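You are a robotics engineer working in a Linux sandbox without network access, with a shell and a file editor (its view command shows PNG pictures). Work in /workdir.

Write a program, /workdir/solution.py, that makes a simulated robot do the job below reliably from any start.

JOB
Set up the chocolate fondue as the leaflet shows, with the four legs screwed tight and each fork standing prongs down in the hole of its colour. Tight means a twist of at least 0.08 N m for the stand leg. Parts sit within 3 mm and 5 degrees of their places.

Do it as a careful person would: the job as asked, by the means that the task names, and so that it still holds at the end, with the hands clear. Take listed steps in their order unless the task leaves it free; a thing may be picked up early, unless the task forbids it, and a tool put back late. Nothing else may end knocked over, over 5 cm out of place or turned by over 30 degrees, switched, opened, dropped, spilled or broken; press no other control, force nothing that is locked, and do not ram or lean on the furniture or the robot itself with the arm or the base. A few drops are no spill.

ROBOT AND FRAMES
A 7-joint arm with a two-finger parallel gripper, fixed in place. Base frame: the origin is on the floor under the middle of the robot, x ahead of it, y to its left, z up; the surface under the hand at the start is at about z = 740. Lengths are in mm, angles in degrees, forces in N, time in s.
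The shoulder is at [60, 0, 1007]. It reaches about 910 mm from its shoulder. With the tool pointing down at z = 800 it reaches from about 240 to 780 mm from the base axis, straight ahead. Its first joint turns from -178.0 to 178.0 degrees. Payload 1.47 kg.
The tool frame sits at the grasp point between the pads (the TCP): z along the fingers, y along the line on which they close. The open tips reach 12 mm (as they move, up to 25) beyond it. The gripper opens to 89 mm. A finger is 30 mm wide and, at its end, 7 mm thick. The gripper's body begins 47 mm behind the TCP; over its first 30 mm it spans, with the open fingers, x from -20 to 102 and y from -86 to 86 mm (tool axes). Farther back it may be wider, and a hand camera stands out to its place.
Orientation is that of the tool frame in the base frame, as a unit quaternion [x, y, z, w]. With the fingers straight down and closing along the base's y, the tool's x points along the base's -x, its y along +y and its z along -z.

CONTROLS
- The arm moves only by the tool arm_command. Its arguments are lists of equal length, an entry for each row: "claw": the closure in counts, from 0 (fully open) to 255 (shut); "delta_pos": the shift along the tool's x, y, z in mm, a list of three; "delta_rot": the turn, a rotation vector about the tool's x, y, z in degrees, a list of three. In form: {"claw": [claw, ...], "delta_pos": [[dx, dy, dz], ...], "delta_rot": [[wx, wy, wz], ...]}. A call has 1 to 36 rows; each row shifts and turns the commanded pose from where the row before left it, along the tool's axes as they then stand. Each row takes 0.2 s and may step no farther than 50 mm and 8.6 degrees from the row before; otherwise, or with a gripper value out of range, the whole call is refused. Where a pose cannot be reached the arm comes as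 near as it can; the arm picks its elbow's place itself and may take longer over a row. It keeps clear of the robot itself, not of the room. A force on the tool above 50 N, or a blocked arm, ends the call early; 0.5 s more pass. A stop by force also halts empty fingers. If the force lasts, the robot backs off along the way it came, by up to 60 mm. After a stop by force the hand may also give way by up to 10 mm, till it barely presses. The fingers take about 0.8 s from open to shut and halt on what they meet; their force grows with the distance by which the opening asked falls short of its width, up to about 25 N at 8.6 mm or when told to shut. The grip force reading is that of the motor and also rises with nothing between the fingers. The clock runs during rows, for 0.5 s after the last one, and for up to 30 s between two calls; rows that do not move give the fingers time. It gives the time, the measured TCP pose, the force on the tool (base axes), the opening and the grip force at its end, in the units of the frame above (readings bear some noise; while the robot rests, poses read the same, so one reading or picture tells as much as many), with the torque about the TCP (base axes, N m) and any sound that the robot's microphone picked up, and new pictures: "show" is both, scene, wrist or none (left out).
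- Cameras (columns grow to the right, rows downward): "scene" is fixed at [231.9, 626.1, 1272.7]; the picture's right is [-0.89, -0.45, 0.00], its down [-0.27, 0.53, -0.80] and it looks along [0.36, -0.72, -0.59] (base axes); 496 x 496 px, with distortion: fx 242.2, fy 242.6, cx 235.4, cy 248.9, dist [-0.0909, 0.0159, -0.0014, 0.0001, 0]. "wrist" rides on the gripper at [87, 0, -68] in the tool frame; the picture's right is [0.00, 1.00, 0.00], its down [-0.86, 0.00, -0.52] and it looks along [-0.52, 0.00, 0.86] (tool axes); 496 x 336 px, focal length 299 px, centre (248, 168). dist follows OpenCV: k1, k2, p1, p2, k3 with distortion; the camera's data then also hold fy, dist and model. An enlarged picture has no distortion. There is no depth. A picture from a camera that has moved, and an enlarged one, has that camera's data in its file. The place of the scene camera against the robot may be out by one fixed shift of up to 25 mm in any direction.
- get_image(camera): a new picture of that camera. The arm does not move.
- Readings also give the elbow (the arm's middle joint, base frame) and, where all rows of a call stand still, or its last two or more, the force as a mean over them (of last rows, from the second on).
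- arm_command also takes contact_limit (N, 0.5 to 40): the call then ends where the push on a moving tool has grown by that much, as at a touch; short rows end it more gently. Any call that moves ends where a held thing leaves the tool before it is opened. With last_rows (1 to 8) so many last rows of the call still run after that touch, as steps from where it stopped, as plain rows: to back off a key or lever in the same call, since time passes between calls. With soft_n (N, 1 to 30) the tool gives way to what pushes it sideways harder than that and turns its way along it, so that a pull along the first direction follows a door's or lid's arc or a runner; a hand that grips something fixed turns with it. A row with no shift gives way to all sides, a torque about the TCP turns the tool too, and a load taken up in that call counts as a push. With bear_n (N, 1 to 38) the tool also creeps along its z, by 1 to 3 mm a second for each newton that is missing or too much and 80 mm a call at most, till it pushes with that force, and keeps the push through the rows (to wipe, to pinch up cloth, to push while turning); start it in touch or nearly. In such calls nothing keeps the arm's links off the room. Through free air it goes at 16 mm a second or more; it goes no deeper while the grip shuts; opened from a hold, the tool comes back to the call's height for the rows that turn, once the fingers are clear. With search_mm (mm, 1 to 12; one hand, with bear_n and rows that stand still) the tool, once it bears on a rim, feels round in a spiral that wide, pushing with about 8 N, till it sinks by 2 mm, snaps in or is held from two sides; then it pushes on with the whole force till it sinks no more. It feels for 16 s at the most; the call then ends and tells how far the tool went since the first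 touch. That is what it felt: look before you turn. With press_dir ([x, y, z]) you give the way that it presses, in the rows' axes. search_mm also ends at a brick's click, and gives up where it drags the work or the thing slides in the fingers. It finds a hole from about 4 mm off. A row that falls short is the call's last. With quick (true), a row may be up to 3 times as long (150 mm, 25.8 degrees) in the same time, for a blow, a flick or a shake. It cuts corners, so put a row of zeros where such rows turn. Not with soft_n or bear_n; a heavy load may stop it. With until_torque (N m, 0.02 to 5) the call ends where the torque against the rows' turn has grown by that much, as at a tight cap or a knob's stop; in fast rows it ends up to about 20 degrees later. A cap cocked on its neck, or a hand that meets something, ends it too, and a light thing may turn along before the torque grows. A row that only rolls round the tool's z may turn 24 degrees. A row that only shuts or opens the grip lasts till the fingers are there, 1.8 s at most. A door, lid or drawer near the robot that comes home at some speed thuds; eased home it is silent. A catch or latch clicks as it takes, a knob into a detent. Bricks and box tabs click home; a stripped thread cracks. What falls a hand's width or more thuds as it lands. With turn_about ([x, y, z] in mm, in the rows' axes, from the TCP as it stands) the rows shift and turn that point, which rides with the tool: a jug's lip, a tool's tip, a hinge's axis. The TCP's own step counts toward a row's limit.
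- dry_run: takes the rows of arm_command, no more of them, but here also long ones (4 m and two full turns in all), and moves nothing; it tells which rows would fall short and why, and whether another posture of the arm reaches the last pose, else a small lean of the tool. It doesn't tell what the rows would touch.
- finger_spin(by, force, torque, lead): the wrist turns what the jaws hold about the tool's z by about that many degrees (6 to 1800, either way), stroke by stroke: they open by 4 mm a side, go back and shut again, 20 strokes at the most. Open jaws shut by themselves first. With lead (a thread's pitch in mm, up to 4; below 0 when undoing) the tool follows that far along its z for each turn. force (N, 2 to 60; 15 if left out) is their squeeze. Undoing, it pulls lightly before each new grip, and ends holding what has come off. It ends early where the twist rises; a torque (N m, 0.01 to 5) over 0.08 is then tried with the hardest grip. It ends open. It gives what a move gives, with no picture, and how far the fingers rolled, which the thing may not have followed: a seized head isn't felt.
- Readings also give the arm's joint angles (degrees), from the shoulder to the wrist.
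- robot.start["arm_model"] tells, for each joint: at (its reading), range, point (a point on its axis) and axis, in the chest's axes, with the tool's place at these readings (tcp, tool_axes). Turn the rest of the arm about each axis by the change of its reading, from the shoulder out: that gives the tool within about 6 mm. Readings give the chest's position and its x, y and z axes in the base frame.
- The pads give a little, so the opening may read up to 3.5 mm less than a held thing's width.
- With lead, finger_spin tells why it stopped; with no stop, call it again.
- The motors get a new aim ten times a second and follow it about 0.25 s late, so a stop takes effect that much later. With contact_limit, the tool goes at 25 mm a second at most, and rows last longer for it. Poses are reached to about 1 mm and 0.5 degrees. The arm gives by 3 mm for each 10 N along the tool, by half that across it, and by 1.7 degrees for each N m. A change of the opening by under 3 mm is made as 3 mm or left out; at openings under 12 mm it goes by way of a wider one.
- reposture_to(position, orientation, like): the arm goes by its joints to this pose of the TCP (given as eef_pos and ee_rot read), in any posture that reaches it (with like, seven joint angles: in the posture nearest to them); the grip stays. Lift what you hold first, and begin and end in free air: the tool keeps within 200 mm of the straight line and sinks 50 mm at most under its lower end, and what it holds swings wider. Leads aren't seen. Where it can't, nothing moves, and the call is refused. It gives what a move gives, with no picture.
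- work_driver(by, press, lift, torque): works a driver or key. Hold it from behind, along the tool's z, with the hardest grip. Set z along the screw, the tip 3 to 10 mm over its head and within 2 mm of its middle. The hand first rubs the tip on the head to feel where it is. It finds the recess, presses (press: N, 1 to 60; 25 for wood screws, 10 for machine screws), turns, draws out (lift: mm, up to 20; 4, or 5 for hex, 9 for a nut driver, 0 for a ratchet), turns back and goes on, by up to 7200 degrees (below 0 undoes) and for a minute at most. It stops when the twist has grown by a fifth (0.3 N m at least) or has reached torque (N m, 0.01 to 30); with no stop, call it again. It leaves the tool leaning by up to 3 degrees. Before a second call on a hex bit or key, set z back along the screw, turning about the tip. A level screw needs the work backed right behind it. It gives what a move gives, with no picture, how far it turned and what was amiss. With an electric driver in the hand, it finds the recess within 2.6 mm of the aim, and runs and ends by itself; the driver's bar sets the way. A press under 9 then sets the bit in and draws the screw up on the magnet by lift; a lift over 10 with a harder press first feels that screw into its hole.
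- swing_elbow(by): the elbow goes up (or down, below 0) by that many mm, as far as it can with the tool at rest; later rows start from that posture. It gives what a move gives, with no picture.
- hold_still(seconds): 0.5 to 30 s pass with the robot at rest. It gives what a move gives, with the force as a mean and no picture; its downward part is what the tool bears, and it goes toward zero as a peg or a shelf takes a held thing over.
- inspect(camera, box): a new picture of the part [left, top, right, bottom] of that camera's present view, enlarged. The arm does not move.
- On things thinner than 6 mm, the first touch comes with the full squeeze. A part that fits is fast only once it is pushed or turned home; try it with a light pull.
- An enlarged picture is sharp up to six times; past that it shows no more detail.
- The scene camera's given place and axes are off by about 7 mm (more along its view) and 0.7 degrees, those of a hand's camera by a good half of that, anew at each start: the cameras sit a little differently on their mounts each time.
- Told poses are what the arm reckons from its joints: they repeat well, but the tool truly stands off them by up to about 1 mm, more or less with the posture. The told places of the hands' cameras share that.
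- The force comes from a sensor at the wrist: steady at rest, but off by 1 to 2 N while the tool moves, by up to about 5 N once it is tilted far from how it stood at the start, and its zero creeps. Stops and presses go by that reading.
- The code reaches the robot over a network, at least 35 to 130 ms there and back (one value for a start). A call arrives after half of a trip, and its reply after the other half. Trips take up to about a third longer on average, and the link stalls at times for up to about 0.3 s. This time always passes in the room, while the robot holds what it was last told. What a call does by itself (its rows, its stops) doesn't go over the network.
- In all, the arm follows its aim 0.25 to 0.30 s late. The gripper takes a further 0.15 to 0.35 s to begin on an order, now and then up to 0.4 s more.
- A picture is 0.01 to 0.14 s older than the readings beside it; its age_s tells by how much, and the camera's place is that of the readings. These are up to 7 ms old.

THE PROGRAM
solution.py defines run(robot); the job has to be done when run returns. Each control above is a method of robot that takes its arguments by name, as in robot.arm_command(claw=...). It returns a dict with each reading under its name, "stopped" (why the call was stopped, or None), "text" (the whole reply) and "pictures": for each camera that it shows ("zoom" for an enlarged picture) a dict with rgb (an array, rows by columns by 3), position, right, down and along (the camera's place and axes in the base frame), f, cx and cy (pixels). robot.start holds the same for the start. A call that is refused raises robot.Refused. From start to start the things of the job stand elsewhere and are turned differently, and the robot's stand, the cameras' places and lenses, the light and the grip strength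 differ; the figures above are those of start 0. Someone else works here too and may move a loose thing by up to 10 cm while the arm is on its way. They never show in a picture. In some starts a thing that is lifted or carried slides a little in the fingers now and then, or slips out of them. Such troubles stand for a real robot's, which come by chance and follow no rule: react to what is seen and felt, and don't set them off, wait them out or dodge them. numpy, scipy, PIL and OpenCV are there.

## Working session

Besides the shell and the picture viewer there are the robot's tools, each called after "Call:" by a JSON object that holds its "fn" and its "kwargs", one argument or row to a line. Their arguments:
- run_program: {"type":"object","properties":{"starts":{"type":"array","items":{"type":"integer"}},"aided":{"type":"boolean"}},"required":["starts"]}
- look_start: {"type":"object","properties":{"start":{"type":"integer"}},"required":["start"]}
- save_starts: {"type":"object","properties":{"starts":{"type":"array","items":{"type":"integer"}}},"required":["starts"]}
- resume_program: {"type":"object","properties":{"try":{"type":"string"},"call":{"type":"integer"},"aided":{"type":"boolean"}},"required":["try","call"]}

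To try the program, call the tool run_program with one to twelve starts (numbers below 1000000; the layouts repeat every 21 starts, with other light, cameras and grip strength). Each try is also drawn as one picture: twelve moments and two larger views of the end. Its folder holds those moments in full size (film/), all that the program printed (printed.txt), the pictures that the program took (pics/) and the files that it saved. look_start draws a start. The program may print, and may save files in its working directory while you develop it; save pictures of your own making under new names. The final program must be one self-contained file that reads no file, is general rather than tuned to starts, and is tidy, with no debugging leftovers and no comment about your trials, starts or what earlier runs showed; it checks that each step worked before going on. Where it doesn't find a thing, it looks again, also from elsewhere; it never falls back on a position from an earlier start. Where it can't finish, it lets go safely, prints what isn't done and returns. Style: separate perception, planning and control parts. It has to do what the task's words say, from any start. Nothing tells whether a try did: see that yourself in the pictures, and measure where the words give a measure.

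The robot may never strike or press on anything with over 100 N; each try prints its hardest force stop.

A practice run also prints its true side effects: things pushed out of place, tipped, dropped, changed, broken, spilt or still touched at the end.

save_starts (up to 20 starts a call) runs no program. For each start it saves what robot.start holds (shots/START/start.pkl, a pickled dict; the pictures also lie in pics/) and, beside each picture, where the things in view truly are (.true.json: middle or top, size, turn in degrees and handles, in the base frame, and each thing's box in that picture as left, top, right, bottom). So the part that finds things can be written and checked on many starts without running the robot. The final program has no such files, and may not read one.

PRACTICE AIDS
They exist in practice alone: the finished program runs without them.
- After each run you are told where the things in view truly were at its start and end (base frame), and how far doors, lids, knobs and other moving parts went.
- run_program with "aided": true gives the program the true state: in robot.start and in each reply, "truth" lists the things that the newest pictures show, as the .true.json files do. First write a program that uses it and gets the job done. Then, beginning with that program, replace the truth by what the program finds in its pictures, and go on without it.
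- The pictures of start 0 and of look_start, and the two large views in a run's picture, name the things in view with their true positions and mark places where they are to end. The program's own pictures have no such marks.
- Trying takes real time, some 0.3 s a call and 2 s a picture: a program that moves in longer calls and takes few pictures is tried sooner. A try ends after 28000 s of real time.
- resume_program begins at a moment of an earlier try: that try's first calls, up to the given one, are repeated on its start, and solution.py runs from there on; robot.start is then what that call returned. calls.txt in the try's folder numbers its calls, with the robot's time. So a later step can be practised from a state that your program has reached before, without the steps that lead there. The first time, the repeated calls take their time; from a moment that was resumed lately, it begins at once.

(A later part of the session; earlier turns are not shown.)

```bash
cd /workdir; cat src/00_base.py src/10_dims.py src/20_vision.py
```

```text
"""Sets up the chocolate fondue: legs, holder, tea light, ring, pot, lid, dishes, forks.

Lengths are in mm and angles in degrees. A pose is a 4 x 4 matrix. A part's frame has its origin
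in the middle of its underside (a fork's at the prong tips) and z along its axis. The board's
frame has x toward the fork blocks and y to the left.
"""
import itertools
from dataclasses import dataclass, field

import cv2
import numpy as np
from scipy.optimize import least_squares, linear_sum_assignment
from scipy.spatial import cKDTree
from scipy.spatial.transform import Rotation

# ======================================================================================
# Geometry
# ======================================================================================

X, Y, Z = np.eye(3)


def unit(v):
    v = np.asarray(v, float)
    return v / np.maximum(np.linalg.norm(v, axis=-1, keepdims=True), 1e-9)


def dot(a, b):
    return np.sum(a * b, axis=-1)


def pose(rotation=np.eye(3), position=np.zeros(3)):
    """A pose, or an array of poses, from rotation matrices and positions."""
    rotation, position = np.asarray(rotation, float), np.asarray(position, float)
    result = np.zeros(np.broadcast_shapes(rotation.shape[:-2], position.shape[:-1]) + (4, 4))
    result[..., :3, :3], result[..., :3, 3], result[..., 3, 3] = rotation, position, 1
    return result


def shift(x=0.0, y=0.0, z=0.0):
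    return pose(position=np.stack(np.broadcast_arrays(x, y, z), -1))


def turn(axis, angle):
    vector = np.multiply.outer(angle, axis)
    matrices = Rotation.from_rotvec(vector.reshape(-1, 3), degrees=True).as_matrix()
    return pose(matrices.reshape(vector.shape + (3,)))


def inverse(t):
    back = np.swapaxes(t[..., :3, :3], -1, -2)
    return pose(back, -(back @ t[..., :3, 3:])[..., 0])


def apply(t, points):
    moved = np.asarray(points, float) @ np.swapaxes(t[..., :3, :3], -1, -2)
    return moved + (t[:3, 3] if t.ndim == 2 else t[..., None, :3, 3])


def frame(z, x, position=np.zeros(3)):
    """The pose with this z axis whose x axis is as near to x as it can be."""
    z = unit(z)
    x = unit(x - z * dot(x, z))
    return pose(np.column_stack([x, np.cross(z, x), z]), position)


def nudge(six):
    """The pose given by three shifts and a rotation vector."""
    return pose(Rotation.from_rotvec(six[3:], degrees=True).as_matrix(), six[:3])


def rotation_vector(t):
    return Rotation.from_matrix(t[:3, :3]).as_rotvec(degrees=True)


def heading(v):
    return np.degrees(np.arctan2(v[1], v[0]))


def direction(angle):
    return np.stack([np.cos(np.radians(angle)), np.sin(np.radians(angle)), 0 * angle], -1)


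def angle_between(a, b):
    return np.degrees(np.arccos(np.clip(dot(unit(a), unit(b)), -1, 1)))


def wrap(angle, period=360):
    return (angle + period / 2) % period - period / 2


def distance(a, b):
    """The level distance between the origins of two poses."""
    return np.linalg.norm(a[..., :2, 3] - b[..., :2, 3], axis=-1)


def blend(a, b, share):
    """The pose that lies this share of the way from a to b."""
    rotation = a @ nudge(np.r_[0, 0, 0, share * rotation_vector(inverse(a) @ b)])
    return pose(rotation[:3, :3], a[:3, 3] + share * (b[:3, 3] - a[:3, 3]))


def steps(a, b, length, angle):
    """Poses from a (left out) to b, no farther apart than this length and angle."""
    count = max(np.linalg.norm(b[:3, 3] - a[:3, 3]) / length,
                np.linalg.norm(rotation_vector(inverse(a) @ b)) / angle, 1)
    count = int(np.ceil(count))
    return [blend(a, b, (i + 1) / count) for i in range(count)]


def grid(*axes):
    return [a.ravel() for a in np.meshgrid(*axes, indexing="ij")]


def span(limit, step):
    """Values from -limit to limit, zero among them."""
    count = int(limit / step)
    return step * np.arange(-count, count + 1.0)


class Trouble(Exception):
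    """A step did not go as planned."""


class Missing(Trouble):
    """A part is not where it was last seen."""

    def __init__(self, part):
        super().__init__(f"the {part.kind.name} is not where it was")
        self.part = part


# ======================================================================================
# Dimensions of the hand and of the parts
# ======================================================================================

TABLE = 740.0
FULL_OPENING = 88.9
RELEASE = 9.0           # how much wider than a part the fingers open to let it go
CAMERA_IN_TOOL = frame([-0.517, 0, 0.856], Y, [86.5, 0, -67.4])

BOARD_HALF = (90.0, 172.0)
BOARD_TOP = 22.0
BLOCK_TOP = 84.0
BLOCK_X, BLOCK_Y = (60.5, 86.5), (67.0, 169.0)
STUDS = [(40.0, 40.0), (40.0, -40.0), (-40.0, 40.0), (-40.0, -40.0)]
STUD_TOP = 30.0
DISH_SEATS = [(17.7, 126.7), (17.7, -126.7), (-52.5, 126.7), (-52.5, -126.7)]
HOLES = [(73.5, side * y) for side in (1, -1) for y in (84.2, 118.3, 152.4)]

MAT_END = -450.0

LEG_SHOULDER = 70.0
FORK_LENGTH = 170.0
FORK_REST_HEIGHT = 24.0
SOCKET_RADIUS = 56.6


def tip_depth(opening):
    """How far the finger tips reach beyond the TCP: they swing forward as they close."""
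    return np.sqrt(55.0 ** 2 - (35.5 - (FULL_OPENING - opening) / 2) ** 2) - 30.0


def finger_boxes(opening):
    """The fingers as boxes (low corner, high corner) in the tool frame."""
    y, tip = opening / 2, tip_depth(opening)
    swing = 0.13 * opening
    one = np.array([[[-15, y, tip - 40], [15, y + 7, tip]],
                    [[-8, y, tip - 42], [8, y + 14, tip - 8]],
                    [[-14, y - 1, tip - 53], [14, y + 17, tip - 40]],
                    [[-14, y * 0.6, tip - 72], [14, y + 27, tip - 50]],
                    [[-8, y * 0.6, tip - 76 - swing], [8, y + 53 - swing, tip - 55]]])
    other = one.copy()
    other[:, :, 1] = -one[:, ::-1, 1]
    return np.concatenate([one, other])


BODY_BOXES = np.array([[[-22, -52, -80], [25, 52, -47]],
                       [[-30, -52, -120], [31, 52, -80]],
                       [[-38, -48, -185], [38, 48, -120]],
                       [[-57, -18, -122], [-30, 18, -81]],
                       [[30, -8, -128], [80, 8, -88]],
                       [[72, -22, -102], [103, 22, -64]]], float)


def corners(boxes):
    pick = np.array(list(itertools.product((0, 1), repeat=3)))
    return boxes[:, pick, np.arange(3)]


# ======================================================================================
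# Perception: pictures, outlines and how they are matched
# ======================================================================================


def sample(image, uv):
    """The image's values at these (fractional) pixels."""
    flat = np.nan_to_num(uv).reshape(-1, 2).astype(np.float32)
    width = 4096
    padded = np.zeros((-(-len(flat) // width) * width, 2), np.float32)
    padded[:len(flat)] = flat
    values = cv2.remap(image, padded.reshape(-1, width, 2), None, cv2.INTER_LINEAR)
    return values.reshape((-1,) + image.shape[2:])[:len(flat)].reshape(uv.shape[:-1] + image.shape[2:])


def edge_field(tone, blur):
    """The cosine and sine of twice the direction in which the colour changes at sharp edges.

    The size is near 1 at any clear edge, and near 0 on plain surfaces and in soft shadows.
    """
    detail = cv2.GaussianBlur(tone, (0, 0), blur) - cv2.GaussianBlur(tone, (0, 0), 2.5 * blur)
    gx = cv2.Sobel(detail, cv2.CV_32F, 1, 0) * blur / 8
    gy = cv2.Sobel(detail, cv2.CV_32F, 0, 1) * blur / 8
    xx, yy, xy = (gx * gx).mean(2), (gy * gy).mean(2), (gx * gy).mean(2)
    nearby = cv2.dilate(xx + yy, np.ones((2 * round(1.5 * blur) + 1,) * 2))
    return np.dstack([xx - yy, 2 * xy]) / (0.7 * (xx + yy) + 0.3 * nearby + 0.02 ** 2)[..., None]


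class View:
    """A picture of the hand camera, with the camera's pose and the part that the fingers hide."""

    def __init__(self, picture, mount, tool, opening):
        self.rgb = np.asarray(picture["rgb"])[..., :3].astype(np.float32)
        self.tone = np.log(self.rgb + 10)
        axes = np.column_stack([picture[k] for k in ("right", "down", "along")])
        self.told = pose(Rotation.from_matrix(axes).as_matrix(), picture["position"])
        self.f, self.centre = picture["f"], np.array([picture["cx"], picture["cy"]]) - 0.5
        self.tool, self.opening = tool, opening
        self.fields = {}
        self.mount(mount)

    def mount(self, correction):
        """Applies the correction of the camera's told pose, None while it is not known."""
        self.camera = self.told if correction is None else self.told @ correction
        self.eye = self.camera[:3, 3]
        margin = 5.0 if correction is None else 1.2
        self.clear = np.zeros(self.rgb.shape[:2], np.float32)
        self.clear[2:-2, 2:-2] = 1
        for box in corners(finger_boxes(self.opening) + [[-margin], [margin]]):
            self.hide(apply(self.tool, box))

    def hide(self, points):
        """Leaves out of all matching what lies behind a convex thing with these points."""
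        points = points[self.depth(points) > 15]
        if len(points) > 3:
            cv2.fillConvexPoly(self.clear, cv2.convexHull(self.project(points).astype(np.int32)), 0)

    def depth(self, points):
        return (points - self.eye) @ self.camera[:3, 2]

    def project(self, points):
        local = (points - self.eye) @ self.camera[:3, :3]
        return local[..., :2] / np.maximum(local[..., 2:], 1e-3) * self.f + self.centre

    def ground(self, uv, height):
        """The points at this height that these pixels show."""
        uv = np.asarray(uv, float)
        rays = np.concatenate([(uv - self.centre) / self.f, np.ones_like(uv[..., :1])], -1)
        rays = rays @ self.camera[:3, :3].T
        return self.eye + rays * (height - self.eye[2]) / np.minimum(rays[..., 2:], -0.3)

    def sees(self, uv):
        return sample(self.clear, uv) > 0.99

    def field(self, blur):
        blur = round(max(blur, 1.0) * 2) / 2
        if blur not in self.fields:
            self.fields[blur] = edge_field(self.tone, blur)
        return self.fields[blur]

    def colours(self, points):
        uv = self.project(points)
        return sample(self.rgb, uv)[self.sees(uv)]


class Outline:
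    """The edges by which a thing shows in a picture, in its own frame.

    A row holds a point on an axis, the axis, a radius, an angle round the axis, a kind and a
    taper. Rims and lines are fixed on the thing; sides and ends make up the silhouette of a round
    body and depend on where it is seen from.
    """

    RIM, SIDE, TOP, BOTTOM, LINE = range(5)

    def __init__(self):
        self.rows = np.zeros((0, 13))

    def _add(self, kind, at, heights, radii, angles, taper=0.0):
        heights, radii, angles, kind, taper = (a.ravel() for a in np.broadcast_arrays(heights, radii, angles, kind, taper))
        centres = apply(at, np.outer(heights, Z))
        axes = np.tile(np.r_[at[:3, 2], at[:3, 0]], (len(heights), 1))
        rows = np.column_stack([centres, axes, radii, np.radians(angles), kind, taper])
        self.rows = np.vstack([self.rows, rows])
        return self

    def rim(self, height, radius, count=36, at=np.eye(4)):
        return self._add(self.RIM, at, height, radius, np.arange(count) * 360 / count)

    def sides(self, heights, radii, count=12, at=np.eye(4)):
        radii = np.broadcast_to(radii, 2)
        return self._add(self.SIDE, at, np.linspace(*heights, count)[:, None], np.linspace(*radii, count)[:, None],
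                         [0, 180], np.diff(radii) / np.diff(heights))

    def end(self, height, radius, top, count=7, at=np.eye(4), angles=(30, 150)):
        return self._add(self.TOP if top else self.BOTTOM, at, height, radius, np.linspace(*angles, count))

    def line(self, a, b, count):
        a, b = np.asarray(a, float), np.asarray(b, float)
        at = frame(b - a, np.cross(b - a, [0.1, 0.2, 1.0]), a)
        return self._add(self.LINE, at, np.linalg.norm(b - a) * (np.arange(count) + 0.5) / count, 0, 0)

    def edges(self, poses, eye):
        """Points and tangents of the edges, and which of them can show."""
        rotation = np.swapaxes(poses[..., :3, :3], -1, -2)
        centre = self.rows[:, :3] @ rotation + poses[..., None, :3, 3]
        axis, fixed = self.rows[:, 3:6] @ rotation, self.rows[:, 6:9] @ rotation
        radius, angle, kind, taper = self.rows[:, 9:].T
        sight = centre - eye
        along = dot(sight, axis)
        across = sight - axis * along[..., None]
        lean = np.minimum(radius / np.maximum(np.linalg.norm(across, axis=-1), 1e-6), 1)
        sign = (kind == self.TOP) * 1.0 - (kind == self.BOTTOM)
        side, rim = kind == self.SIDE, kind == self.RIM
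        toward = np.where(rim[:, None], fixed, -unit(across))
        share = np.where(side, lean, np.sin(angle) * np.where(sign == 0, 1, sign * np.sign(along)))
        sideways = np.where(side, np.sqrt(1 - lean ** 2), 1) * np.cos(angle)
        radial = toward * share[..., None] + np.cross(toward, axis) * sideways[..., None]
        tangent = np.where((side | (kind == self.LINE))[:, None], axis + taper[:, None] * radial, np.cross(axis, radial))
        shows = ~((side | (sign * along > 0)) & (lean > 0.6))
        return centre + radial * radius[:, None], tangent, shows

    def in_picture(self, poses, view):
        """Pixels and normals of the edges, their mm per pixel, and which are in view."""
        points, tangents, shows = self.edges(poses, view.eye)
        uv = view.project(points)
        normals = unit((view.project(points + 0.1 * tangents) - uv)[..., ::-1] * [1, -1])
        return uv, normals, view.depth(points) / view.f, shows & view.sees(uv)


def doubled(normals):
    """Normals of edges, in the form that an edge field has."""
    nx, ny = normals[..., 0], normals[..., 1]
    return np.stack([nx * nx - ny * ny, 2 * nx * ny], -1)


def score(views, outline, poses, blur=1.0, least=0.75):
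    """How well the outline at these poses matches the views; blur is in mm.

    An outline of which less than the share `least` is in view is marked down.
    """
    if poses.ndim == 3 and len(poses) > 2000:
        return np.concatenate([score(views, outline, poses[i:i + 2000], blur, least)
                               for i in range(0, len(poses), 2000)])
    total, count = 0.0, 0.0
    for view in views:
        uv, normals, scale, seen = outline.in_picture(poses, view)
        values = sample(view.field(min(blur / max(np.median(scale), 0.05), 8)), uv)
        total = total + np.sum(dot(values, doubled(normals)) * seen, -1)
        count = count + seen.sum(-1)
    return total / np.maximum(count, least * len(outline.rows))


def nearest_edges(view, outline, at, reach):
    """For each point of the outline, the best edge in the picture within reach (mm) of it."""
    uv, normals, scale, seen = outline.in_picture(at, view)
    reach = np.maximum(reach / np.maximum(scale, 0.02), 2.0)
    offsets = np.linspace(-1, 1, 33)
    line = uv[:, None] + normals[:, None] * (reach[:, None] * offsets)[..., None]
    tangents = normals[:, None, ::-1] * [1, -1]
    step = normals[:, None] * np.maximum(reach / 10, 0.8)[:, None, None]
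    change = np.mean([sample(view.tone, line + k * tangents + step) - sample(view.tone, line + k * tangents - step)
                      for k in (-2, -1, 0, 1, 2)], axis=0)
    strength = np.sqrt(np.mean(change ** 2, -1))
    peak = (strength[:, 1:-1] >= strength[:, :-2]) & (strength[:, 1:-1] > strength[:, 2:])
    merit = peak * np.sqrt(np.maximum(strength[:, 1:-1], 0)) * np.exp(-offsets[1:-1] ** 2)
    best, index = merit.argmax(1) + 1, np.arange(len(uv))
    before, top, after = (strength[index, best + k] for k in (-1, 0, 1))
    fraction = np.clip(0.5 * (before - after) / np.minimum(before - 2 * top + after, -1e-6), -0.5, 0.5)
    found = uv + normals * (reach * (offsets[best] + fraction / 16))[:, None]
    usable = seen & (merit.max(1) > 0) & view.sees(line[:, 0]) & view.sees(line[:, -1])
    return found, normals, scale, usable * np.clip(top / 0.2, 0, 1)


def refine(views, outline, place, spread, reaches):
    """The parameters for which the outline at place(parameters, view) lies on the views' edges.

    spread tells how far from zero each parameter is expected to be; 0 keeps it there.
    """
    spread = np.asarray(spread, float)
    free = spread > 0

    def expand(scaled):
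        parameters = np.zeros(len(spread))
        parameters[free] = scaled * spread[free]
        return parameters

    def residuals(scaled, matches, width):
        parts = []
        for view, (found, normals, scale, weight) in zip(views, matches):
            points = outline.edges(place(expand(scaled), view), view.eye)[0]
            miss = dot(view.project(points) - found, normals) * scale / width
            parts.append(np.sqrt(weight * np.log1p(miss ** 2)) * np.sign(miss))
        return np.concatenate(parts + [scaled])

    scaled = np.zeros(free.sum())
    for reach in reaches:
        matches = [nearest_edges(v, outline, place(expand(scaled), v), reach) for v in views]
        scaled = least_squares(residuals, scaled, args=(matches, reach / 4), max_nfev=8).x
    return expand(scaled)


def fit(views, outline, start, spread, axes=None, reaches=(3, 2, 1.2, 0.8)):
    """The pose near start at which the outline fits best.

    spread is given along and about the axes of the pose `axes`: the room's, at the thing's
    origin, unless given.
    """
    axes = pose(position=start[:3, 3]) if axes is None else axes
    rest = inverse(axes) @ start
    return axes @ nudge(refine(views, outline, lambda p, _: axes @ nudge(p) @ rest, spread, reaches)) @ rest


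def around(start, along, across, yaws=(0,), pivot=np.zeros(3)):
    """Poses near start: shifted along and across its axis on the level, and turned about the pivot."""
    dx, dy, yaw = grid(along, across, yaws)
    centre = pose(position=apply(start, pivot)) @ turn(Z, heading(start[:3, 2]))
    return centre @ shift(dx, dy) @ turn(Z, yaw) @ inverse(centre) @ start


def best_of(views, outline, poses, blur=1.5):
    return poses[np.argmax(score(views, outline, poses, blur))]


class TopView:
    """A view redrawn as seen from straight above, true to scale in the plane at one height."""

    def __init__(self, view, height, cell):
        rows, columns = view.rgb.shape[:2]
        seen = view.ground([[0, 0], [columns, 0], [0, rows], [columns, rows]], height)[:, :2]
        low, high = np.clip([seen.min(0) - 20, seen.max(0) + 20], view.eye[:2] - 500, view.eye[:2] + 500)
        self.x, self.y = np.meshgrid(*(np.arange(a, b + 8 * cell, cell) for a, b in zip(low, high)))
        uv = view.project(np.dstack([self.x, self.y, np.full_like(self.x, height)]))
        valid = cv2.erode(view.sees(uv).astype(np.float32), np.ones((5, 5)))
        self.cell, self.rgb = cell, sample(view.rgb, uv)
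        self.edges = edge_field(np.log(self.rgb + 10), 1.0) * valid[..., None]

    def gather(self, image, points, weights=1.0):
        """For each cell, the weighted mean of the image at these points round it."""
        cells = np.round(points[:, :2] / self.cell).astype(int)
        low, high = np.minimum(cells.min(0), 0), np.maximum(cells.max(0), 0)
        kernel = np.zeros((high - low + 1)[::-1], np.float32)
        np.add.at(kernel, tuple((cells - low).T[::-1]), weights / len(cells))
        return cv2.filter2D(image, -1, kernel, anchor=tuple(map(int, -low)), borderType=cv2.BORDER_CONSTANT)


def scan(view, outline, patches, rest, height, yaws, threshold, cell=1.8):
    """Poses at which a thing with this outline and these colour patches may lie, the best first.

    rest is its pose when it is at the room's x = y = 0 and not turned, height that of its edges.
    """
    top = TopView(view, height, cell)
    centred = shift(*-apply(rest, outline.rows[:, :3].mean(0))[:2]) @ rest
    masks = [test(top.rgb).astype(np.float32) for _, test in patches]
    best, best_yaw = np.full(top.x.shape, -1.0), np.zeros(top.x.shape)
    for yaw in yaws:
        at = turn(Z, yaw) @ centred
        points, tangents, _ = outline.edges(at, 1e5 * Z)
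        level = np.abs(points[:, 2] - height) < 10
        weights = doubled(unit(np.cross(tangents[level], Z)))
        match = sum(top.gather(top.edges[..., i], points[level], weights[:, i]) for i in (0, 1))
        for mask, (spots, _) in zip(masks, patches):
            match *= np.minimum(top.gather(mask, apply(at, spots)) / 0.7, 1)
        best_yaw[match > best] = yaw
        best = np.maximum(best, match)
    peaks = np.argwhere((best > threshold) & (best >= cv2.dilate(best, np.ones((13, 13)))))
    peaks = sorted(map(tuple, peaks), key=lambda p: -best[p])
    return [shift(top.x[p], top.y[p]) @ turn(Z, best_yaw[p]) @ centred for p in peaks]
```

```bash
cd /workdir; cat src/22_parts.py
```

```text
# ======================================================================================
# Perception: what the parts look like
# ======================================================================================


def revolve(profile, at=np.eye(4), pitch=3.5):
    """Points on the surface swept by a line of (radius, height) pairs turning about z."""
    points = []
    for (r0, z0), (r1, z1) in zip(profile, profile[1:]):
        for share in np.linspace(0, 1, int(np.hypot(r1 - r0, z1 - z0) / pitch) + 2):
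            radius, count = r0 + share * (r1 - r0), int(2 * np.pi * max(r0, r1) / pitch) + 4
            points.append(radius * direction(np.arange(count) * 360 / count) + Z * (z0 + share * (z1 - z0)))
    return apply(at, np.vstack(points))


def circle(radius, height):
    return radius * direction(np.arange(0, 360, 20.0)) + Z * height


def strip(heights, offsets=(0,)):
    """Points along a rod's axis, and to either side of it as it lies."""
    height, offset = grid(heights, offsets)
    return np.outer(height, Z) + np.outer(offset, Y)


def is_orange(rgb):
    return (rgb[..., 0] > 1.5 * rgb[..., 1] + 3) & (rgb[..., 0] > 1.8 * rgb[..., 2] + 3)


def is_yellowish(rgb):
    return (rgb[..., 1] > 1.25 * rgb[..., 2] + 5) & (rgb[..., 0] > 0.95 * rgb[..., 1]) & (rgb[..., 0] < 1.9 * rgb[..., 1])


def is_plain(rgb):
    return np.ptp(rgb, axis=-1) < 0.25 * rgb.max(-1) + 10


def is_white(rgb):
    return is_plain(rgb) & (rgb.mean(-1) > 110)


def is_dark(rgb):
    return is_plain(rgb) & (rgb.mean(-1) < 120)


def is_vivid(rgb):
    return np.ptp(rgb, axis=-1) > 0.35 * rgb.max(-1) + 10


def is_dyed(rgb):
    return is_vivid(rgb) | (rgb.min(-1) > 150)


def is_not(test):
    return lambda rgb: ~test(rgb)


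@dataclass
class Rest:
    """A way in which a part can rest, and how to scan for it."""

    pose: np.ndarray
    height: float           # of its clearest edges
    yaws: tuple = (0,)
    cue: Outline = None     # what to scan for, if not the part's outline and patches
    patches: list = None


@dataclass(eq=False)
class Kind:
    """What parts of one kind have in common."""

    name: str
    count: int
    surface: np.ndarray     # points on it
    outline: Outline
    patches: list           # (points on it, test of their colour)
    rests: list
    bright: tuple = None    # points on it that are much brighter than other points on it
    sure: float = 0.5       # the likeness in a wide view that needs no closer look

    def __post_init__(self):
        self.box = np.array([self.surface.min(0), self.surface.max(0)])
        self.middle = self.box.mean(0)


def lying(height, slope):
    """The pose of a rod that lies along x with its origin at this height."""
    return shift(z=TABLE + height) @ turn(Y, 90 - slope)


STANDING = shift(z=TABLE)
ANY_TURN = np.arange(0, 360, 5.0)
POT_HANDLE = shift(52, 0, 44) @ turn(Y, 85)
HANDLE_PATCH = [(strip(np.arange(104, 168, 4), (-2.5, 2.5)), is_dyed)]
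HANDLE_CUE = Outline().sides((102, 168), 6.0, 16)
IN_RACK = lying(FORK_REST_HEIGHT, 0)

LEG = Kind(
    "leg", 4, revolve([(11.2, 0), (11.2, 9), (8, 13.4), (8, 70), (3.3, 70), (3.3, 79.5)]),
    Outline().sides((1.5, 8), 11.25, 5).sides((9.7, 12.7), (10.7, 8.35), 3).sides((16, 68), 7.82, 10)
    .sides((71.5, 76.5), 3.35, 4).end(79.4, 2.3, True, 5).end(0, 11.25, False, 9).end(70.2, 7.82, True, 9),
    [(strip(np.arange(3, 68, 4), (-3, 3)), is_dark)],
    [Rest(lying(11.7, -3), 10, ANY_TURN), Rest(STANDING, 5, cue=Outline().rim(5, 11.5), patches=[(circle(9, 5), is_dark)])],
    bright=(strip([72.5, 74.5, 76.5], (-1.8, 0, 1.8)), strip([50, 56, 62, 66], (-4, 0, 4))), sure=1.0)
HOLDER = Kind(
    "tea light holder", 1, revolve([(23.5, 0), (23.5, 15.6), (19.5, 15.6)]),
    Outline().rim(15.6, 23.47).rim(15.6, 20.7).sides((2, 14), 23.5, 2).end(0, 23.3, False),
    [(circle(21.5, 16), is_yellowish), (circle(8, 12), is_yellowish)],
    [Rest(STANDING, 16)])
TEA_LIGHT = Kind(
    "tea light", 1, revolve([(19.2, 0), (19.2, 18), (0, 18)]),
    Outline().rim(18, 19.2, 48),
    [(circle(12, 16), is_white), (circle(5, 16), is_white)],
    [Rest(STANDING, 18)])
RING = Kind(
    "ring", 1, np.vstack([revolve([(68, 9.5), (68, 13.5), (44, 13.5)]), revolve([(56, 0), (57, 0)])]),
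    Outline().rim(13.7, 68.2, 72).rim(12.9, 43.25, 48),
    [(circle(56, 13.5), is_dark)],
    [Rest(STANDING, 13.5)])
POT = Kind(
    "pot", 1, np.vstack([revolve([(38, 0), (53, 18), (52.4, 62), (48.8, 62), (48.8, 20), (35, 5)]),
                         revolve([(9, 0), (11, 62), (0, 66)], POT_HANDLE)]),
    Outline().rim(61.2, 52.35, 48).rim(61.2, 48.85, 48).sides((8, 58), (9.0, 11.5), 16, POT_HANDLE),
    [(circle(50.6, 62), is_not(is_plain)), (circle(25, 55), is_not(is_orange)),
     (apply(POT_HANDLE, strip(np.arange(10, 60, 5), (-4, 4))), is_orange)],
    [Rest(STANDING, 62, cue=Outline().rim(62, 52.4, 48).rim(62, 48.85, 48), patches=[(circle(25, 55), is_not(is_orange))])])
LID = Kind(
    "lid", 1, revolve([(47, 0), (53.3, 7), (53.3, 9), (8, 20), (13.1, 28), (13.1, 36), (9, 40), (0, 40)]),
    Outline().rim(7.4, 53.35, 72).rim(40.1, 9.05, 18).end(28, 13.1, False, 9, angles=(0, 180)),
    [(circle(40, 12), is_orange), (circle(25, 16), is_orange)],
    [Rest(STANDING, 7)])
DISH = Kind(
    "dish", 4, revolve([(27.7, 0), (27.7, 32), (24.2, 32), (24.2, 4)]),
    Outline().rim(32, 27.75, 48).rim(32, 25.3, 24),
    [(circle(26, 32), is_white), (circle(10, 28), is_plain)],
    [Rest(STANDING, 32)])
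FORK = Kind(
    "fork", 6, revolve([(3.5, 0), (3.5, 20), (2, 25), (2, 100), (6, 100), (6, 170)]),
    Outline().sides((105, 160), 6.0, 16).sides((28, 96), 1.6, 10).sides((3, 17), 3.3, 4)
    .end(99.7, 4.6, False, 7).end(169.3, 3.6, True, 7).sides((163, 168), (5.7, 4.0), 3),
    HANDLE_PATCH + [(strip([103, 105], (-2.5, 2.5)), is_dyed), (strip([165, 167], (-2, 2)), is_dyed),
                    (strip(np.arange(25, 96, 4), (-5, 0, 5)), is_not(is_vivid))],
    [Rest(IN_RACK, FORK_REST_HEIGHT, ANY_TURN[:36], HANDLE_CUE, HANDLE_PATCH),
     Rest(lying(1, 2.2), 6, ANY_TURN[:36], HANDLE_CUE, HANDLE_PATCH)],
    bright=(strip(np.arange(104, 150, 5), (-3, 3)), strip(np.arange(104, 150, 5), (-11, 11))))
KINDS = [POT, LID, RING, DISH, HOLDER, TEA_LIGHT, FORK, LEG]


def merit(views, kind, poses, blur):
    """The score of a part's outline at these poses, marked down where its colours are wrong."""
    result = score(views, kind.outline, poses, blur)
    for points, test in kind.patches:
        pixels = [v.project(apply(poses, points)) for v in views]
        seen = [v.sees(uv) for v, uv in zip(views, pixels)]
        right = sum((test(sample(v.rgb, uv)) & s).sum(-1) for v, uv, s in zip(views, pixels, seen))
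        result = result * np.clip((right + 0.5) / (0.7 * sum(s.sum(-1) for s in seen) + 0.5), 0.1, 1)
    if kind.bright:
        light, dark = (np.mean([sample(v.tone, v.project(apply(poses, p))) for v in views], axis=0) for p in kind.bright)
        result = result * np.clip(0.3 + 1.2 * (light - dark.mean(-2, keepdims=True)).max(-1), 0.3, 1).mean(-1)
    return result


def showing(views, outline, at, least=0.6):
    """Those of the views that show most of the outline."""
    return [v for v in views if outline.in_picture(at, v)[3].mean() >= least]


def likeness(views, kind, at, blur=0.8):
    """How sure it is, from 0 to 1, that the views show a part of this kind at this pose."""
    views = showing(views, kind.outline, at)
    return float(merit(views, kind, at, blur)) if views else 0.0


def upright(at):
    return at[2, 2] > 0.9


def pivot_of(kind, at):
    """The middle of what a part is best known by."""
    return np.zeros(3) if upright(at) else 135 * Z if kind is FORK else kind.middle


def first_guess(views, kind, start):
    """The pose near a scan's hit that also tells which way the part points."""
    if not upright(start):
        poses = around(start, span(16, 2), span(2, 2), [-2, 2, 178, 182], pivot_of(kind, start))
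    elif kind is POT:
        poses = around(start, [0], [0], np.arange(0, 360, 1.5))
    else:
        poses = around(start, span(3, 1.5), span(3, 1.5))
    return poses[np.argmax(merit(views, kind, poses, 1.5))]


def settle(views, kind, start, limit):
    """The pose of a part that rests within limit of start, shifted and turned on its support only."""
    turns = 0 if upright(start) and kind is not POT else 1
    pivot = pivot_of(kind, start)
    poses = around(start, span(limit + 1.5 * turns, 1.5), span(limit, 1.5), span(turns * (1.5 + limit / 2), 1.5), pivot)
    at = poses[np.argmax(merit(views, kind, poses, 1.2))]
    return best_of(views, kind.outline, around(at, span(1, 0.5), span(1, 0.5), span(turns, 0.5), pivot), 0.5)


def pinpoint(views, kind, start, limit):
    """The same, to a fraction of a pixel."""
    at = settle(views, kind, start, limit)
    turns = 0 if upright(start) and kind is not POT else 1
    return fit(views, kind.outline, at, [1, 1, 0, 0, 0, turns], reaches=(1.0, 0.7))


def colour_of(view, kind, at):
    colours = view.colours(apply(at, kind.patches[0][0]))
    return np.median(colours, axis=0) if len(colours) else np.zeros(3)


def socket_outline():
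    """The four sockets under the ring, as far as they show from a low angle."""
    outline = Outline()
    for x, y in STUDS:
        outline.sides((0.7, 8), 7.5, 6, shift(x, y)).end(0, 7.5, False, 13, shift(x, y), (10, 170))
    return outline


SOCKETS = socket_outline()


def ring_turn(views, at):
    """The ring's pose with its sockets where the views show them, and how sure that is."""
    def match(poses, blur):
        total = count = 0
        for view in views:
            uv, normals, scale, seen = SOCKETS.in_picture(poses, view)
            points = SOCKETS.edges(poses, view.eye)[0]
            radii = [np.linalg.norm((points + (view.eye - points) * ((at[2, 3] + height - points[..., 2:])
                                                                     / (view.eye[2] - points[..., 2:])))[..., :2] - at[:2, 3], axis=-1)
                     for height in (9, 13.5)]
            seen = seen & ((np.minimum(*radii) > 69) | (np.maximum(*radii) < 42.5))
            values = sample(view.field(blur / np.median(scale)), uv)
            total, count = total + np.sum(dot(values, doubled(normals)) * seen, -1), count + seen.sum(-1)
        return total / np.maximum(count, 20 * len(views))

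    poses = at @ turn(Z, np.arange(0, 90, 0.5))
    poses = poses[np.argmax(match(poses, 1.0))] @ turn(Z, span(1.5, 0.1))
    matches = match(poses, 0.5)
    return poses[np.argmax(matches)], matches.max()


def in_hand(view, kind, at, level):
    """The pose of a held part that was thought to be at this one, and how sure that is.

    level has the axes that were the room's when the part was taken. It may have slid or swung
    between the pads since; if it has not, it is known to have kept its height and tilt in these.
    """
    x, z, swing = grid(span(12, 1.5), span(12, 1.5), span(12, 2))
    pads = view.tool @ shift(z=15)
    poses = pads @ shift(x, 0, z) @ turn(Y, swing) @ inverse(pads) @ at
    moved = np.hypot(x, z) + np.abs(swing)
    free = poses[np.argmax(score([view], kind.outline, poses, 1.2, least=0.3) * (1 - 0.012 * moved))]
    free = fit([view], kind.outline, free, [1, 1, 1, 0.5, 0.5, 0.5], reaches=(2, 1.5, 1, 0.7))
    change = inverse(level) @ free @ inverse(at) @ level
    if abs(change[2, 3]) < 2 and angle_between(change[:3, 2], Z) < 2:
        flat = level @ shift(*change[:2, 3]) @ inverse(level) @ at
        free = fit([view], kind.outline, flat, [1, 1, 0, 0, 0, 0.5 * (not upright(inverse(level) @ at))], level, (1.5, 1, 0.7))
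    return free, float(score([view], kind.outline, free, 0.8, least=0.15))


def on_seat(view, kind, at):
    """The pose of a part that was put down at this one, which it may have missed or lean from."""
    if kind is FORK:
        x, y, z = grid(span(6, 0.5), span(6, 0.5), span(6, 2))
        poses = at @ shift(z=z) @ turn(X, x) @ turn(Y, y)
    else:
        poses = shift(*grid(span(4, 1), span(4, 1), span(6, 2))) @ at
    best = best_of([view], kind.outline, poses, 1.0)
    return fit([view], kind.outline, best, [0.2, 0.2, 1, 1, 1, 0] if kind is FORK else [1, 1, 1, 1, 1, kind is POT], reaches=(2, 1.2, 0.8))
```

```bash
cd /workdir; cat src/25_board.py src/30_kin.py
```

```text
# ======================================================================================
# Perception: the board, the camera's calibration and the furniture
# ======================================================================================


def board_outline():
    outline = Outline()
    hx, hy = BOARD_HALF
    for side in (1, -1):
        outline.line([-hx + 8, side * hy, BOARD_TOP - 1], [BLOCK_X[0] - 10, side * hy, BOARD_TOP - 1], 14)
    outline.line([-hx, -hy + 8, BOARD_TOP - 1], [-hx, hy - 8, BOARD_TOP - 1], 30)
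    outline.line([hx, -50, BOARD_TOP - 1], [hx, 50, BOARD_TOP - 1], 10)
    outline.rim(BOARD_TOP - 0.5, 25.0, 24)
    for x, y in DISH_SEATS:
        outline.rim(BOARD_TOP - 0.5, 28.8, 20, shift(x, y))
    for x, y in HOLES:
        outline.rim(BLOCK_TOP, 11.0, 16, shift(x, y))
    return outline


def board_marks():
    """The board's sharpest edges: the rings round the holes, the stud tips and the middle seat."""
    outline = Outline().rim(BOARD_TOP - 0.3, 25.2, 48)
    for x, y in HOLES:
        outline.rim(BLOCK_TOP, 10.95, 28, shift(x, y)).rim(BLOCK_TOP, 6.0, 14, shift(x, y))
    for x, y in STUDS:
        outline.rim(STUD_TOP, 2.05, 8, shift(x, y))
    return outline


def board_signs():
    """The marks, and the dish seats: some of these show wherever a part is put on the board."""
    outline = board_marks()
    for x, y in DISH_SEATS:
        outline.rim(BOARD_TOP - 0.3, 28.6, 48, shift(x, y))
    return outline


BOARD_OUTLINE, BOARD_MARKS, BOARD_SIGNS = board_outline(), board_marks(), board_signs()


def find_board(view):
    """The board's rough pose if this view shows it, else None."""
    found = scan(view, BOARD_OUTLINE, [], shift(z=TABLE), TABLE + BOARD_TOP, np.arange(0, 360, 3.0), 0.15, 2.5)[:4]
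    found = [t @ turn(Z, half) for t in found for half in (0, 180)]
    found = [best_of([view], BOARD_OUTLINE, around(t, span(8, 2), span(8, 2), span(3, 1)), 2) for t in found]
    merits = [score([view], BOARD_OUTLINE, t, 2, least=0.8) for t in found]
    return found[np.argmax(merits)] if found and max(merits) > 0.3 else None


def calibrate(views, board):
    """The correction of the camera's told pose, and the board's pose, from views all round it."""
    singles = [best_of([v], BOARD_OUTLINE, around(board, span(12, 2), span(12, 2), span(2, 1)), 2) for v in views]
    singles = [fit([v], BOARD_OUTLINE, t, [3, 3, 5, 1, 1, 1], reaches=(4, 3, 2)) for v, t in zip(views, singles)]
    landmarks = np.array([[x, y, BLOCK_TOP] for x, y in HOLES] + [[x, y, BOARD_TOP] for x, y in DISH_SEATS])
    spread = np.array([4, 4, 4, 0.5, 0.5, 0.5, 10, 10, 1.5, 0, 0, 2])

    def seen_at(parameters, view):
        return view.camera @ inverse(view.told @ nudge(parameters[:6])) @ board @ nudge(parameters[6:])

    def mismatch(scaled):
        misses = []
        for view, single in zip(views, singles):
            uv = view.project(apply(single, landmarks))
            miss = view.project(apply(seen_at(scaled * spread, view), landmarks)) - uv
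            misses.append((miss * view.sees(uv)[:, None] * 300 / view.f).ravel())
        return np.concatenate(misses + [0.5 * scaled])

    rough = least_squares(mismatch, np.zeros(12), loss="soft_l1").x * spread
    return nudge(rough[:6]), board @ nudge(rough[6:])


def sharpen_calibration(views, mount, board):
    """The same, more exactly, from enlarged views of the board's marks."""
    def seen_at(parameters, view):
        return view.camera @ inverse(view.told @ mount @ nudge(parameters[:6])) @ board @ nudge(parameters[6:])

    fine = refine(views, BOARD_MARKS, seen_at, [2, 2, 2, 0.4, 0.4, 0.4, 2, 2, 1, 0, 0, 0.5], (2.5, 2, 1.5, 1, 0.8))
    return mount @ nudge(fine[:6]), board @ nudge(fine[6:])


def track_board(view, board):
    """The board's pose as a view from near by shows it; None if it is not there any more."""
    if BOARD_SIGNS.in_picture(board, view)[3].sum() < 50:
        return board
    near = best_of([view], BOARD_SIGNS, around(board, span(5, 1), span(5, 1), span(1.5, 0.5)), 1.0)
    if score([view], BOARD_SIGNS, near, 1.0, least=0) < score([view], BOARD_SIGNS, board, 1.0, least=0) + 0.08:
        near = board
    near = fit([view], BOARD_SIGNS, near, [0.3, 0.3, 0, 0, 0, 0.03], reaches=(1.5, 1.0))
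    return near if score([view], BOARD_SIGNS, near, 1.0, least=0) > 0.2 else None


def hole_colours(views, board):
    """The colour of the ring round each fork hole."""
    ring = 8.5 * direction(np.arange(0, 360, 20.0))
    return [np.median(np.vstack([v.colours(apply(board, ring + [x, y, BLOCK_TOP])) for v in views]), axis=0)
            for x, y in HOLES]


def tint(rgb):
    """A colour's hue as a unit vector, which shrinks to nothing for white: the same in any light."""
    red, green, blue = np.sqrt(rgb / max(np.max(rgb), 1))
    chroma = np.array([red - (green + blue) / 2, 0.866 * (green - blue)])
    return chroma / max(np.linalg.norm(chroma), 0.15)


def fork_for(hole, forks, colours):
    """Which of the forks belongs in this hole, given the colours of all holes; None if none does."""
    unlike = np.array([[np.linalg.norm(tint(fork.colour) - tint(colour)) for colour in colours] for fork in forks])
    pairs = zip(*linear_sum_assignment(unlike.reshape(-1, len(colours)) ** 2))
    return next((forks[i] for i, j in pairs if j == hole and unlike[i, j] < 0.8), None)


@dataclass
class Fixture:
    """Something that stands beside the board and has to be kept clear of."""

    outline: Outline
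    near: tuple             # where to look for it, in the board's frame
    boxes: list             # (pose, low corner, high corner) in its own frame


LEAN = turn(Y, 30)
LEAFLET = Fixture(
    Outline().line([0, -205, 4], [0, 205, 4], 30).line([5, 212, 13], [60, 212, 108], 10)
    .line([5, -212, 13], [60, -212, 108], 10),
    (120, 260), [(shift(), [0, -215, 0], [300, 215, 5]), (LEAN, [-2, -215, 0], [2, 215, 305])])
CARD_STAND = Fixture(
    Outline().line([0, -205, 3], [0, 205, 3], 30).line([5, 210, 3], [60, 210, 3], 8).line([5, -210, 3], [60, -210, 3], 8),
    (230, -170), [(shift(), [0, -215, 0], [200, 900, 5]), (shift(), [12, -215, 0], [22, 215, 270])])
TUBE_RACK = Fixture(
    Outline().line([5, 0, 30], [125, 0, 30], 14).line([0, 5, 30], [0, 120, 30], 10).line([130, 5, 30], [130, 120, 30], 10),
    (-140, 480), [(shift(), [-5, -5, 0], [135, 300, 36]), (shift(), [10, 15, 0], [130, 300, 165])])
TABLE_EDGE = Fixture(
    Outline().line([0, -350, 0], [0, 350, 0], 40),
    (-320, 0), [(shift(), [-500, -900, -40], [0, 900, -30])])
FIXTURES = [LEAFLET, CARD_STAND, TUBE_RACK, TABLE_EDGE]

BOARD_BOXES = [(shift(), [-BOARD_HALF[0], -BOARD_HALF[1], 0], [*BOARD_HALF, BOARD_TOP]),
               (shift(), [BLOCK_X[0], BLOCK_Y[0], BOARD_TOP], [BLOCK_X[1], BLOCK_Y[1], BLOCK_TOP]),
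               (shift(), [BLOCK_X[0], -BLOCK_Y[1], BOARD_TOP], [BLOCK_X[1], -BLOCK_Y[0], BLOCK_TOP])]
RACK_BOXES = [(shift(), [38, -28, 0], [160, 28, 9]), (shift(), [38, -28, 0], [48, 28, 27]),
              (shift(), [150, -28, 0], [160, 28, 27])]


def find_fixture(views, fixture, board):
    at = board @ shift(*fixture.near)
    for along, across, yaws, blur in ((span(50, 3), span(48, 8), span(4, 2), 4), (span(4, 1), span(30, 2), span(2, 1), 2)):
        dx, dy, yaw = grid(along, across, yaws)
        at = best_of(views, fixture.outline, at @ shift(dx, dy) @ turn(Z, yaw), blur)
    return at


# ======================================================================================
# Perception: the scene as it is known
# ======================================================================================


def box_points(at, low, high):
    """Points on the top and the sides of a box; large boxes get fewer."""
    size = np.subtract(high, low)
    pitch = 4 if size.max() < 200 else 8 if size.max() < 800 else 200
    x, y, z = grid(*(np.linspace(a, b, int((b - a) / pitch) + 2) for a, b in zip(low, high)))
    outside = np.isin(x, (low[0], high[0])) | np.isin(y, (low[1], high[1])) | (z == high[2])
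    return apply(at, np.column_stack([x, y, z])[outside])


@dataclass(eq=False)
class Part:
    kind: Kind
    at: np.ndarray
    colour: np.ndarray = None
    placed: bool = False
    moves: int = 0          # how often it was put down on the table to be taken anew

    @property
    def middle(self):
        return apply(self.at, self.kind.middle)

    @property
    def points(self):
        return apply(self.at, self.kind.surface)


def overlap(a, b):
    """Whether two parts would be in each other's way."""
    if np.linalg.norm(a.middle - b.middle) > 180:
        return False
    cores = [apply(p.at, np.outer(np.linspace(0.1, 0.9, 25) * p.kind.box[1, 2], Z))[:, :2] for p in (a, b)]
    radii = [min(p.kind.box[1, 1], 8 if p.kind is LEG else 99) for p in (a, b)]
    return np.linalg.norm(cores[0][:, None] - cores[1], axis=-1).min() < sum(radii) - 3


def footprint(at, boxes):
    """What a fixed thing covers of the table: that is its first box."""
    return inverse(at), np.array(boxes[0][1:])[:, :2]


class Scene:
    """The board, the fixtures and the parts."""

    BOARD_POINTS = np.vstack([box_points(*box) for box in BOARD_BOXES])

    def __init__(self, board):
        self.board, self.hole_colours = board, None
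        self.parts, self.footprints, self.racks, self.solid = [], [], [], np.zeros((0, 3))

    def add_boxes(self, at, boxes):
        self.solid = np.vstack([self.solid] + [box_points(at @ t, low, high) for t, low, high in boxes])
        (self.racks if boxes is RACK_BOXES else self.footprints).append(footprint(at, boxes))

    def add(self, part):
        self.parts.append(part)
        if part.kind is FORK and abs(part.middle[2] - TABLE - FORK_REST_HEIGHT) < 3:
            self.add_boxes(shift(*part.at[:2, 3], TABLE) @ turn(Z, heading(part.at[:3, 2])), RACK_BOXES)

    def move_board(self, board):
        for part in self.parts:
            if part.placed:
                part.at = board @ inverse(self.board) @ part.at
        self.board = board

    def is_open(self, point, margin, racks=True):
        """Whether this point lies over the bare table, this far from its edge and all fixed things."""
        for back, (low, high) in [footprint(self.board, BOARD_BOXES)] + self.footprints + self.racks * racks:
            local = apply(back, point)[:2]
            if np.all((local > low - margin) & (local < high + margin)):
                return False
        return True

    def obstacles(self, without=None):
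        return np.vstack([self.solid, apply(self.board, self.BOARD_POINTS)]
                         + [p.points for p in self.parts if p is not without])

    def lacks(self, kind):
        return kind.count - sum(p.kind is kind for p in self.parts)

    def loose(self, kind):
        return [p for p in self.parts if p.kind is kind and not p.placed]


def find_parts(views, kind, scene, others, least):
    """(likeness, part) for parts of this kind that the views show on the table, the surest first."""
    def possible(part, shares=(0.2, 0.7)):
        spots = apply(part.at, np.outer(shares, kind.box[1, 2] * Z))
        free = all(scene.is_open(spot, 14, racks=spot[2] < TABLE + FORK_REST_HEIGHT - 3 or kind is not FORK) for spot in spots)
        return free and not any(overlap(part, other) for other in others)

    found = []
    for view in views:
        for rest in kind.rests:
            starts = scan(view, rest.cue or kind.outline, rest.patches or kind.patches, rest.pose,
                          TABLE + rest.height, rest.yaws, 0.12)
            for start in [at for at in starts if possible(Part(kind, at), [0.7])][:3 + 2 * kind.count]:
                at = first_guess([view], kind, start)
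                if merit([view], kind, at, 1.2) > 0.6 * least:
                    at = settle([view], kind, at, 1.5)
                    found.append((likeness([view], kind, at), Part(kind, at, colour_of(view, kind, at))))
    kept = []
    for sureness, part in sorted(found, key=lambda pair: -pair[0]):
        if sureness > least and possible(part) and not any(overlap(part, other) for _, other in kept):
            kept.append((sureness, part))
    return kept


# ======================================================================================
# Planning: the arm's kinematics
# ======================================================================================

SHOULDER = np.array([60.0, 0.0, 1007.0])
UPPER_ARM, FOREARM, HAND = np.array([[52.5, 0, 293.0], [-77.5, 0, 342.5], [-76.0, 0, 246.8]])
JOINT_LIMITS = np.array([[-175, 175], [-116, 118], [-175, 175], [29, 181], [-175, 175], [-95, 178], [-175, 175]])
STRAIGHT_ELBOW = np.degrees(np.arctan2(*UPPER_ARM[::2]) - np.arctan2(*FOREARM[::2]))
FLANGE = np.diag([-1.0, -1.0, 1.0])


def about(axis, angle):
    """Rotation matrices about y (axis 1) or z (axis 2)."""
    c, s = np.cos(np.radians(angle)), np.sin(np.radians(angle))
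    i, j = (axis + 1) % 3, (axis + 2) % 3
    matrix = np.zeros(np.shape(angle) + (3, 3))
    matrix[..., axis, axis], matrix[..., i, i], matrix[..., j, j], matrix[..., j, i], matrix[..., i, j] = 1, c, c, s, -s
    return matrix


def chain(joints):
    """The tool's pose, and a point on each joint's axis and its direction."""
    frames, rotation = [], np.eye(3)
    for i, angle in enumerate(joints):
        rotation = rotation @ about(2 - i % 2, angle)
        frames.append(rotation)
    elbow = SHOULDER + frames[2] @ UPPER_ARM
    wrist = elbow + frames[3] @ FOREARM
    tcp = wrist + frames[5] @ HAND
    points = np.array([SHOULDER, SHOULDER, SHOULDER, elbow, wrist, wrist, tcp])
    return pose(frames[6] @ FLANGE, tcp), points, np.array([f[:, 2 - i % 2] for i, f in enumerate(frames)])


def postures(tool):
    """The joint angles that put the tool at this pose, for each angle of the last joint."""
    q7 = np.arange(-174, 175, 3.0)
    r6 = tool[:3, :3] @ FLANGE @ about(2, -q7)
    reach = tool[:3, 3] - r6 @ HAND - SHOULDER
    upper, fore = np.linalg.norm(UPPER_ARM), np.linalg.norm(FOREARM)
    cosine = (dot(reach, reach) - upper ** 2 - fore ** 2) / (2 * upper * fore)
    ok = np.abs(cosine) < 1
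    q7, r6, reach = q7[ok], r6[ok], unit(reach[ok])
    q4 = STRAIGHT_ELBOW + np.degrees(np.arccos(cosine[ok]))
    reach3 = unit(UPPER_ARM + about(1, q4) @ FOREARM)
    normal3 = np.cross(Y, reach3)
    along = dot(r6[:, :, 1], reach)
    across = r6[:, :, 1] - along[:, None] * reach
    slope = np.tan(np.radians(q4) - np.arctan2(reach3[:, 0], reach3[:, 2]))
    share = -along / (np.linalg.norm(across, axis=1) * slope + 1e-9)
    rest = np.sqrt(np.maximum(1 - share ** 2, 0))
    found = []
    for side in (1, -1):
        normal = share[:, None] * unit(across) + side * rest[:, None] * np.cross(reach, unit(across))
        r3 = (np.stack([reach, normal, np.cross(reach, normal)], -1)
              @ np.stack([reach3, normal3, np.cross(reach3, normal3)], -2))
        wrist = np.swapaxes(r3 @ about(1, q4), 1, 2) @ r6
        q5, q6 = np.arctan2(-wrist[:, 0, 1], wrist[:, 1, 1]), np.arctan2(-wrist[:, 2, 0], wrist[:, 2, 2])
        for s in (1, -1):
            q1, q3 = np.arctan2(s * r3[:, 1, 2], s * r3[:, 0, 2]), np.arctan2(s * r3[:, 2, 1], -s * r3[:, 2, 0])
            q2 = s * np.arccos(np.clip(r3[:, 2, 2], -1, 1))
            found.append(np.column_stack([*np.degrees([q1, q2, q3]), q4, *np.degrees([q5, q6]), q7])[np.abs(share) <= 1])
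    found = np.vstack(found)
    return found[slack(found).min(-1) > 0]


def slack(joints):
    """How far each joint is from the nearer end of its range."""
    return np.minimum(joints - JOINT_LIMITS[:, 0], JOINT_LIMITS[:, 1] - joints)


def strain(joints):
    """How awkward a posture is: the elbow out of the upright plane, or joints near their ends."""
    ends = np.maximum(0, np.array([30, 20, 30, 14, 30, 35, 30]) - slack(joints)).sum(-1)
    return 0.5 * np.abs(joints[..., 2]) + 0.25 * np.abs(joints[..., 4]) + 0.05 * np.abs(joints[..., 6]) + 2 * ends


def easiest_posture(tool):
    found = postures(tool)
    return found[np.argmin(strain(found))] if len(found) else None


def track(joints, poses):
    """The joint angles by which the arm follows these poses; None if it can't."""
    path, weights = [], np.array([1, 1, 1, 200, 200, 200.0])
    for target in poses:
        for _ in range(8):
            tool, points, axes = chain(joints)
            miss = weights * np.r_[target[:3, 3] - tool[:3, 3], np.radians(rotation_vector(target @ inverse(tool)))]
            if np.linalg.norm(miss) < 1.0:
                break
            jacobian = weights[:, None] * np.vstack([np.cross(axes, tool[:3, 3] - points).T, axes.T])
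            joints = joints + np.degrees(jacobian.T @ np.linalg.solve(jacobian @ jacobian.T + 25 * np.eye(6), miss))
        else:
            return None
        if slack(joints).min() < 0:
            return None
        path.append(joints)
    return path
```

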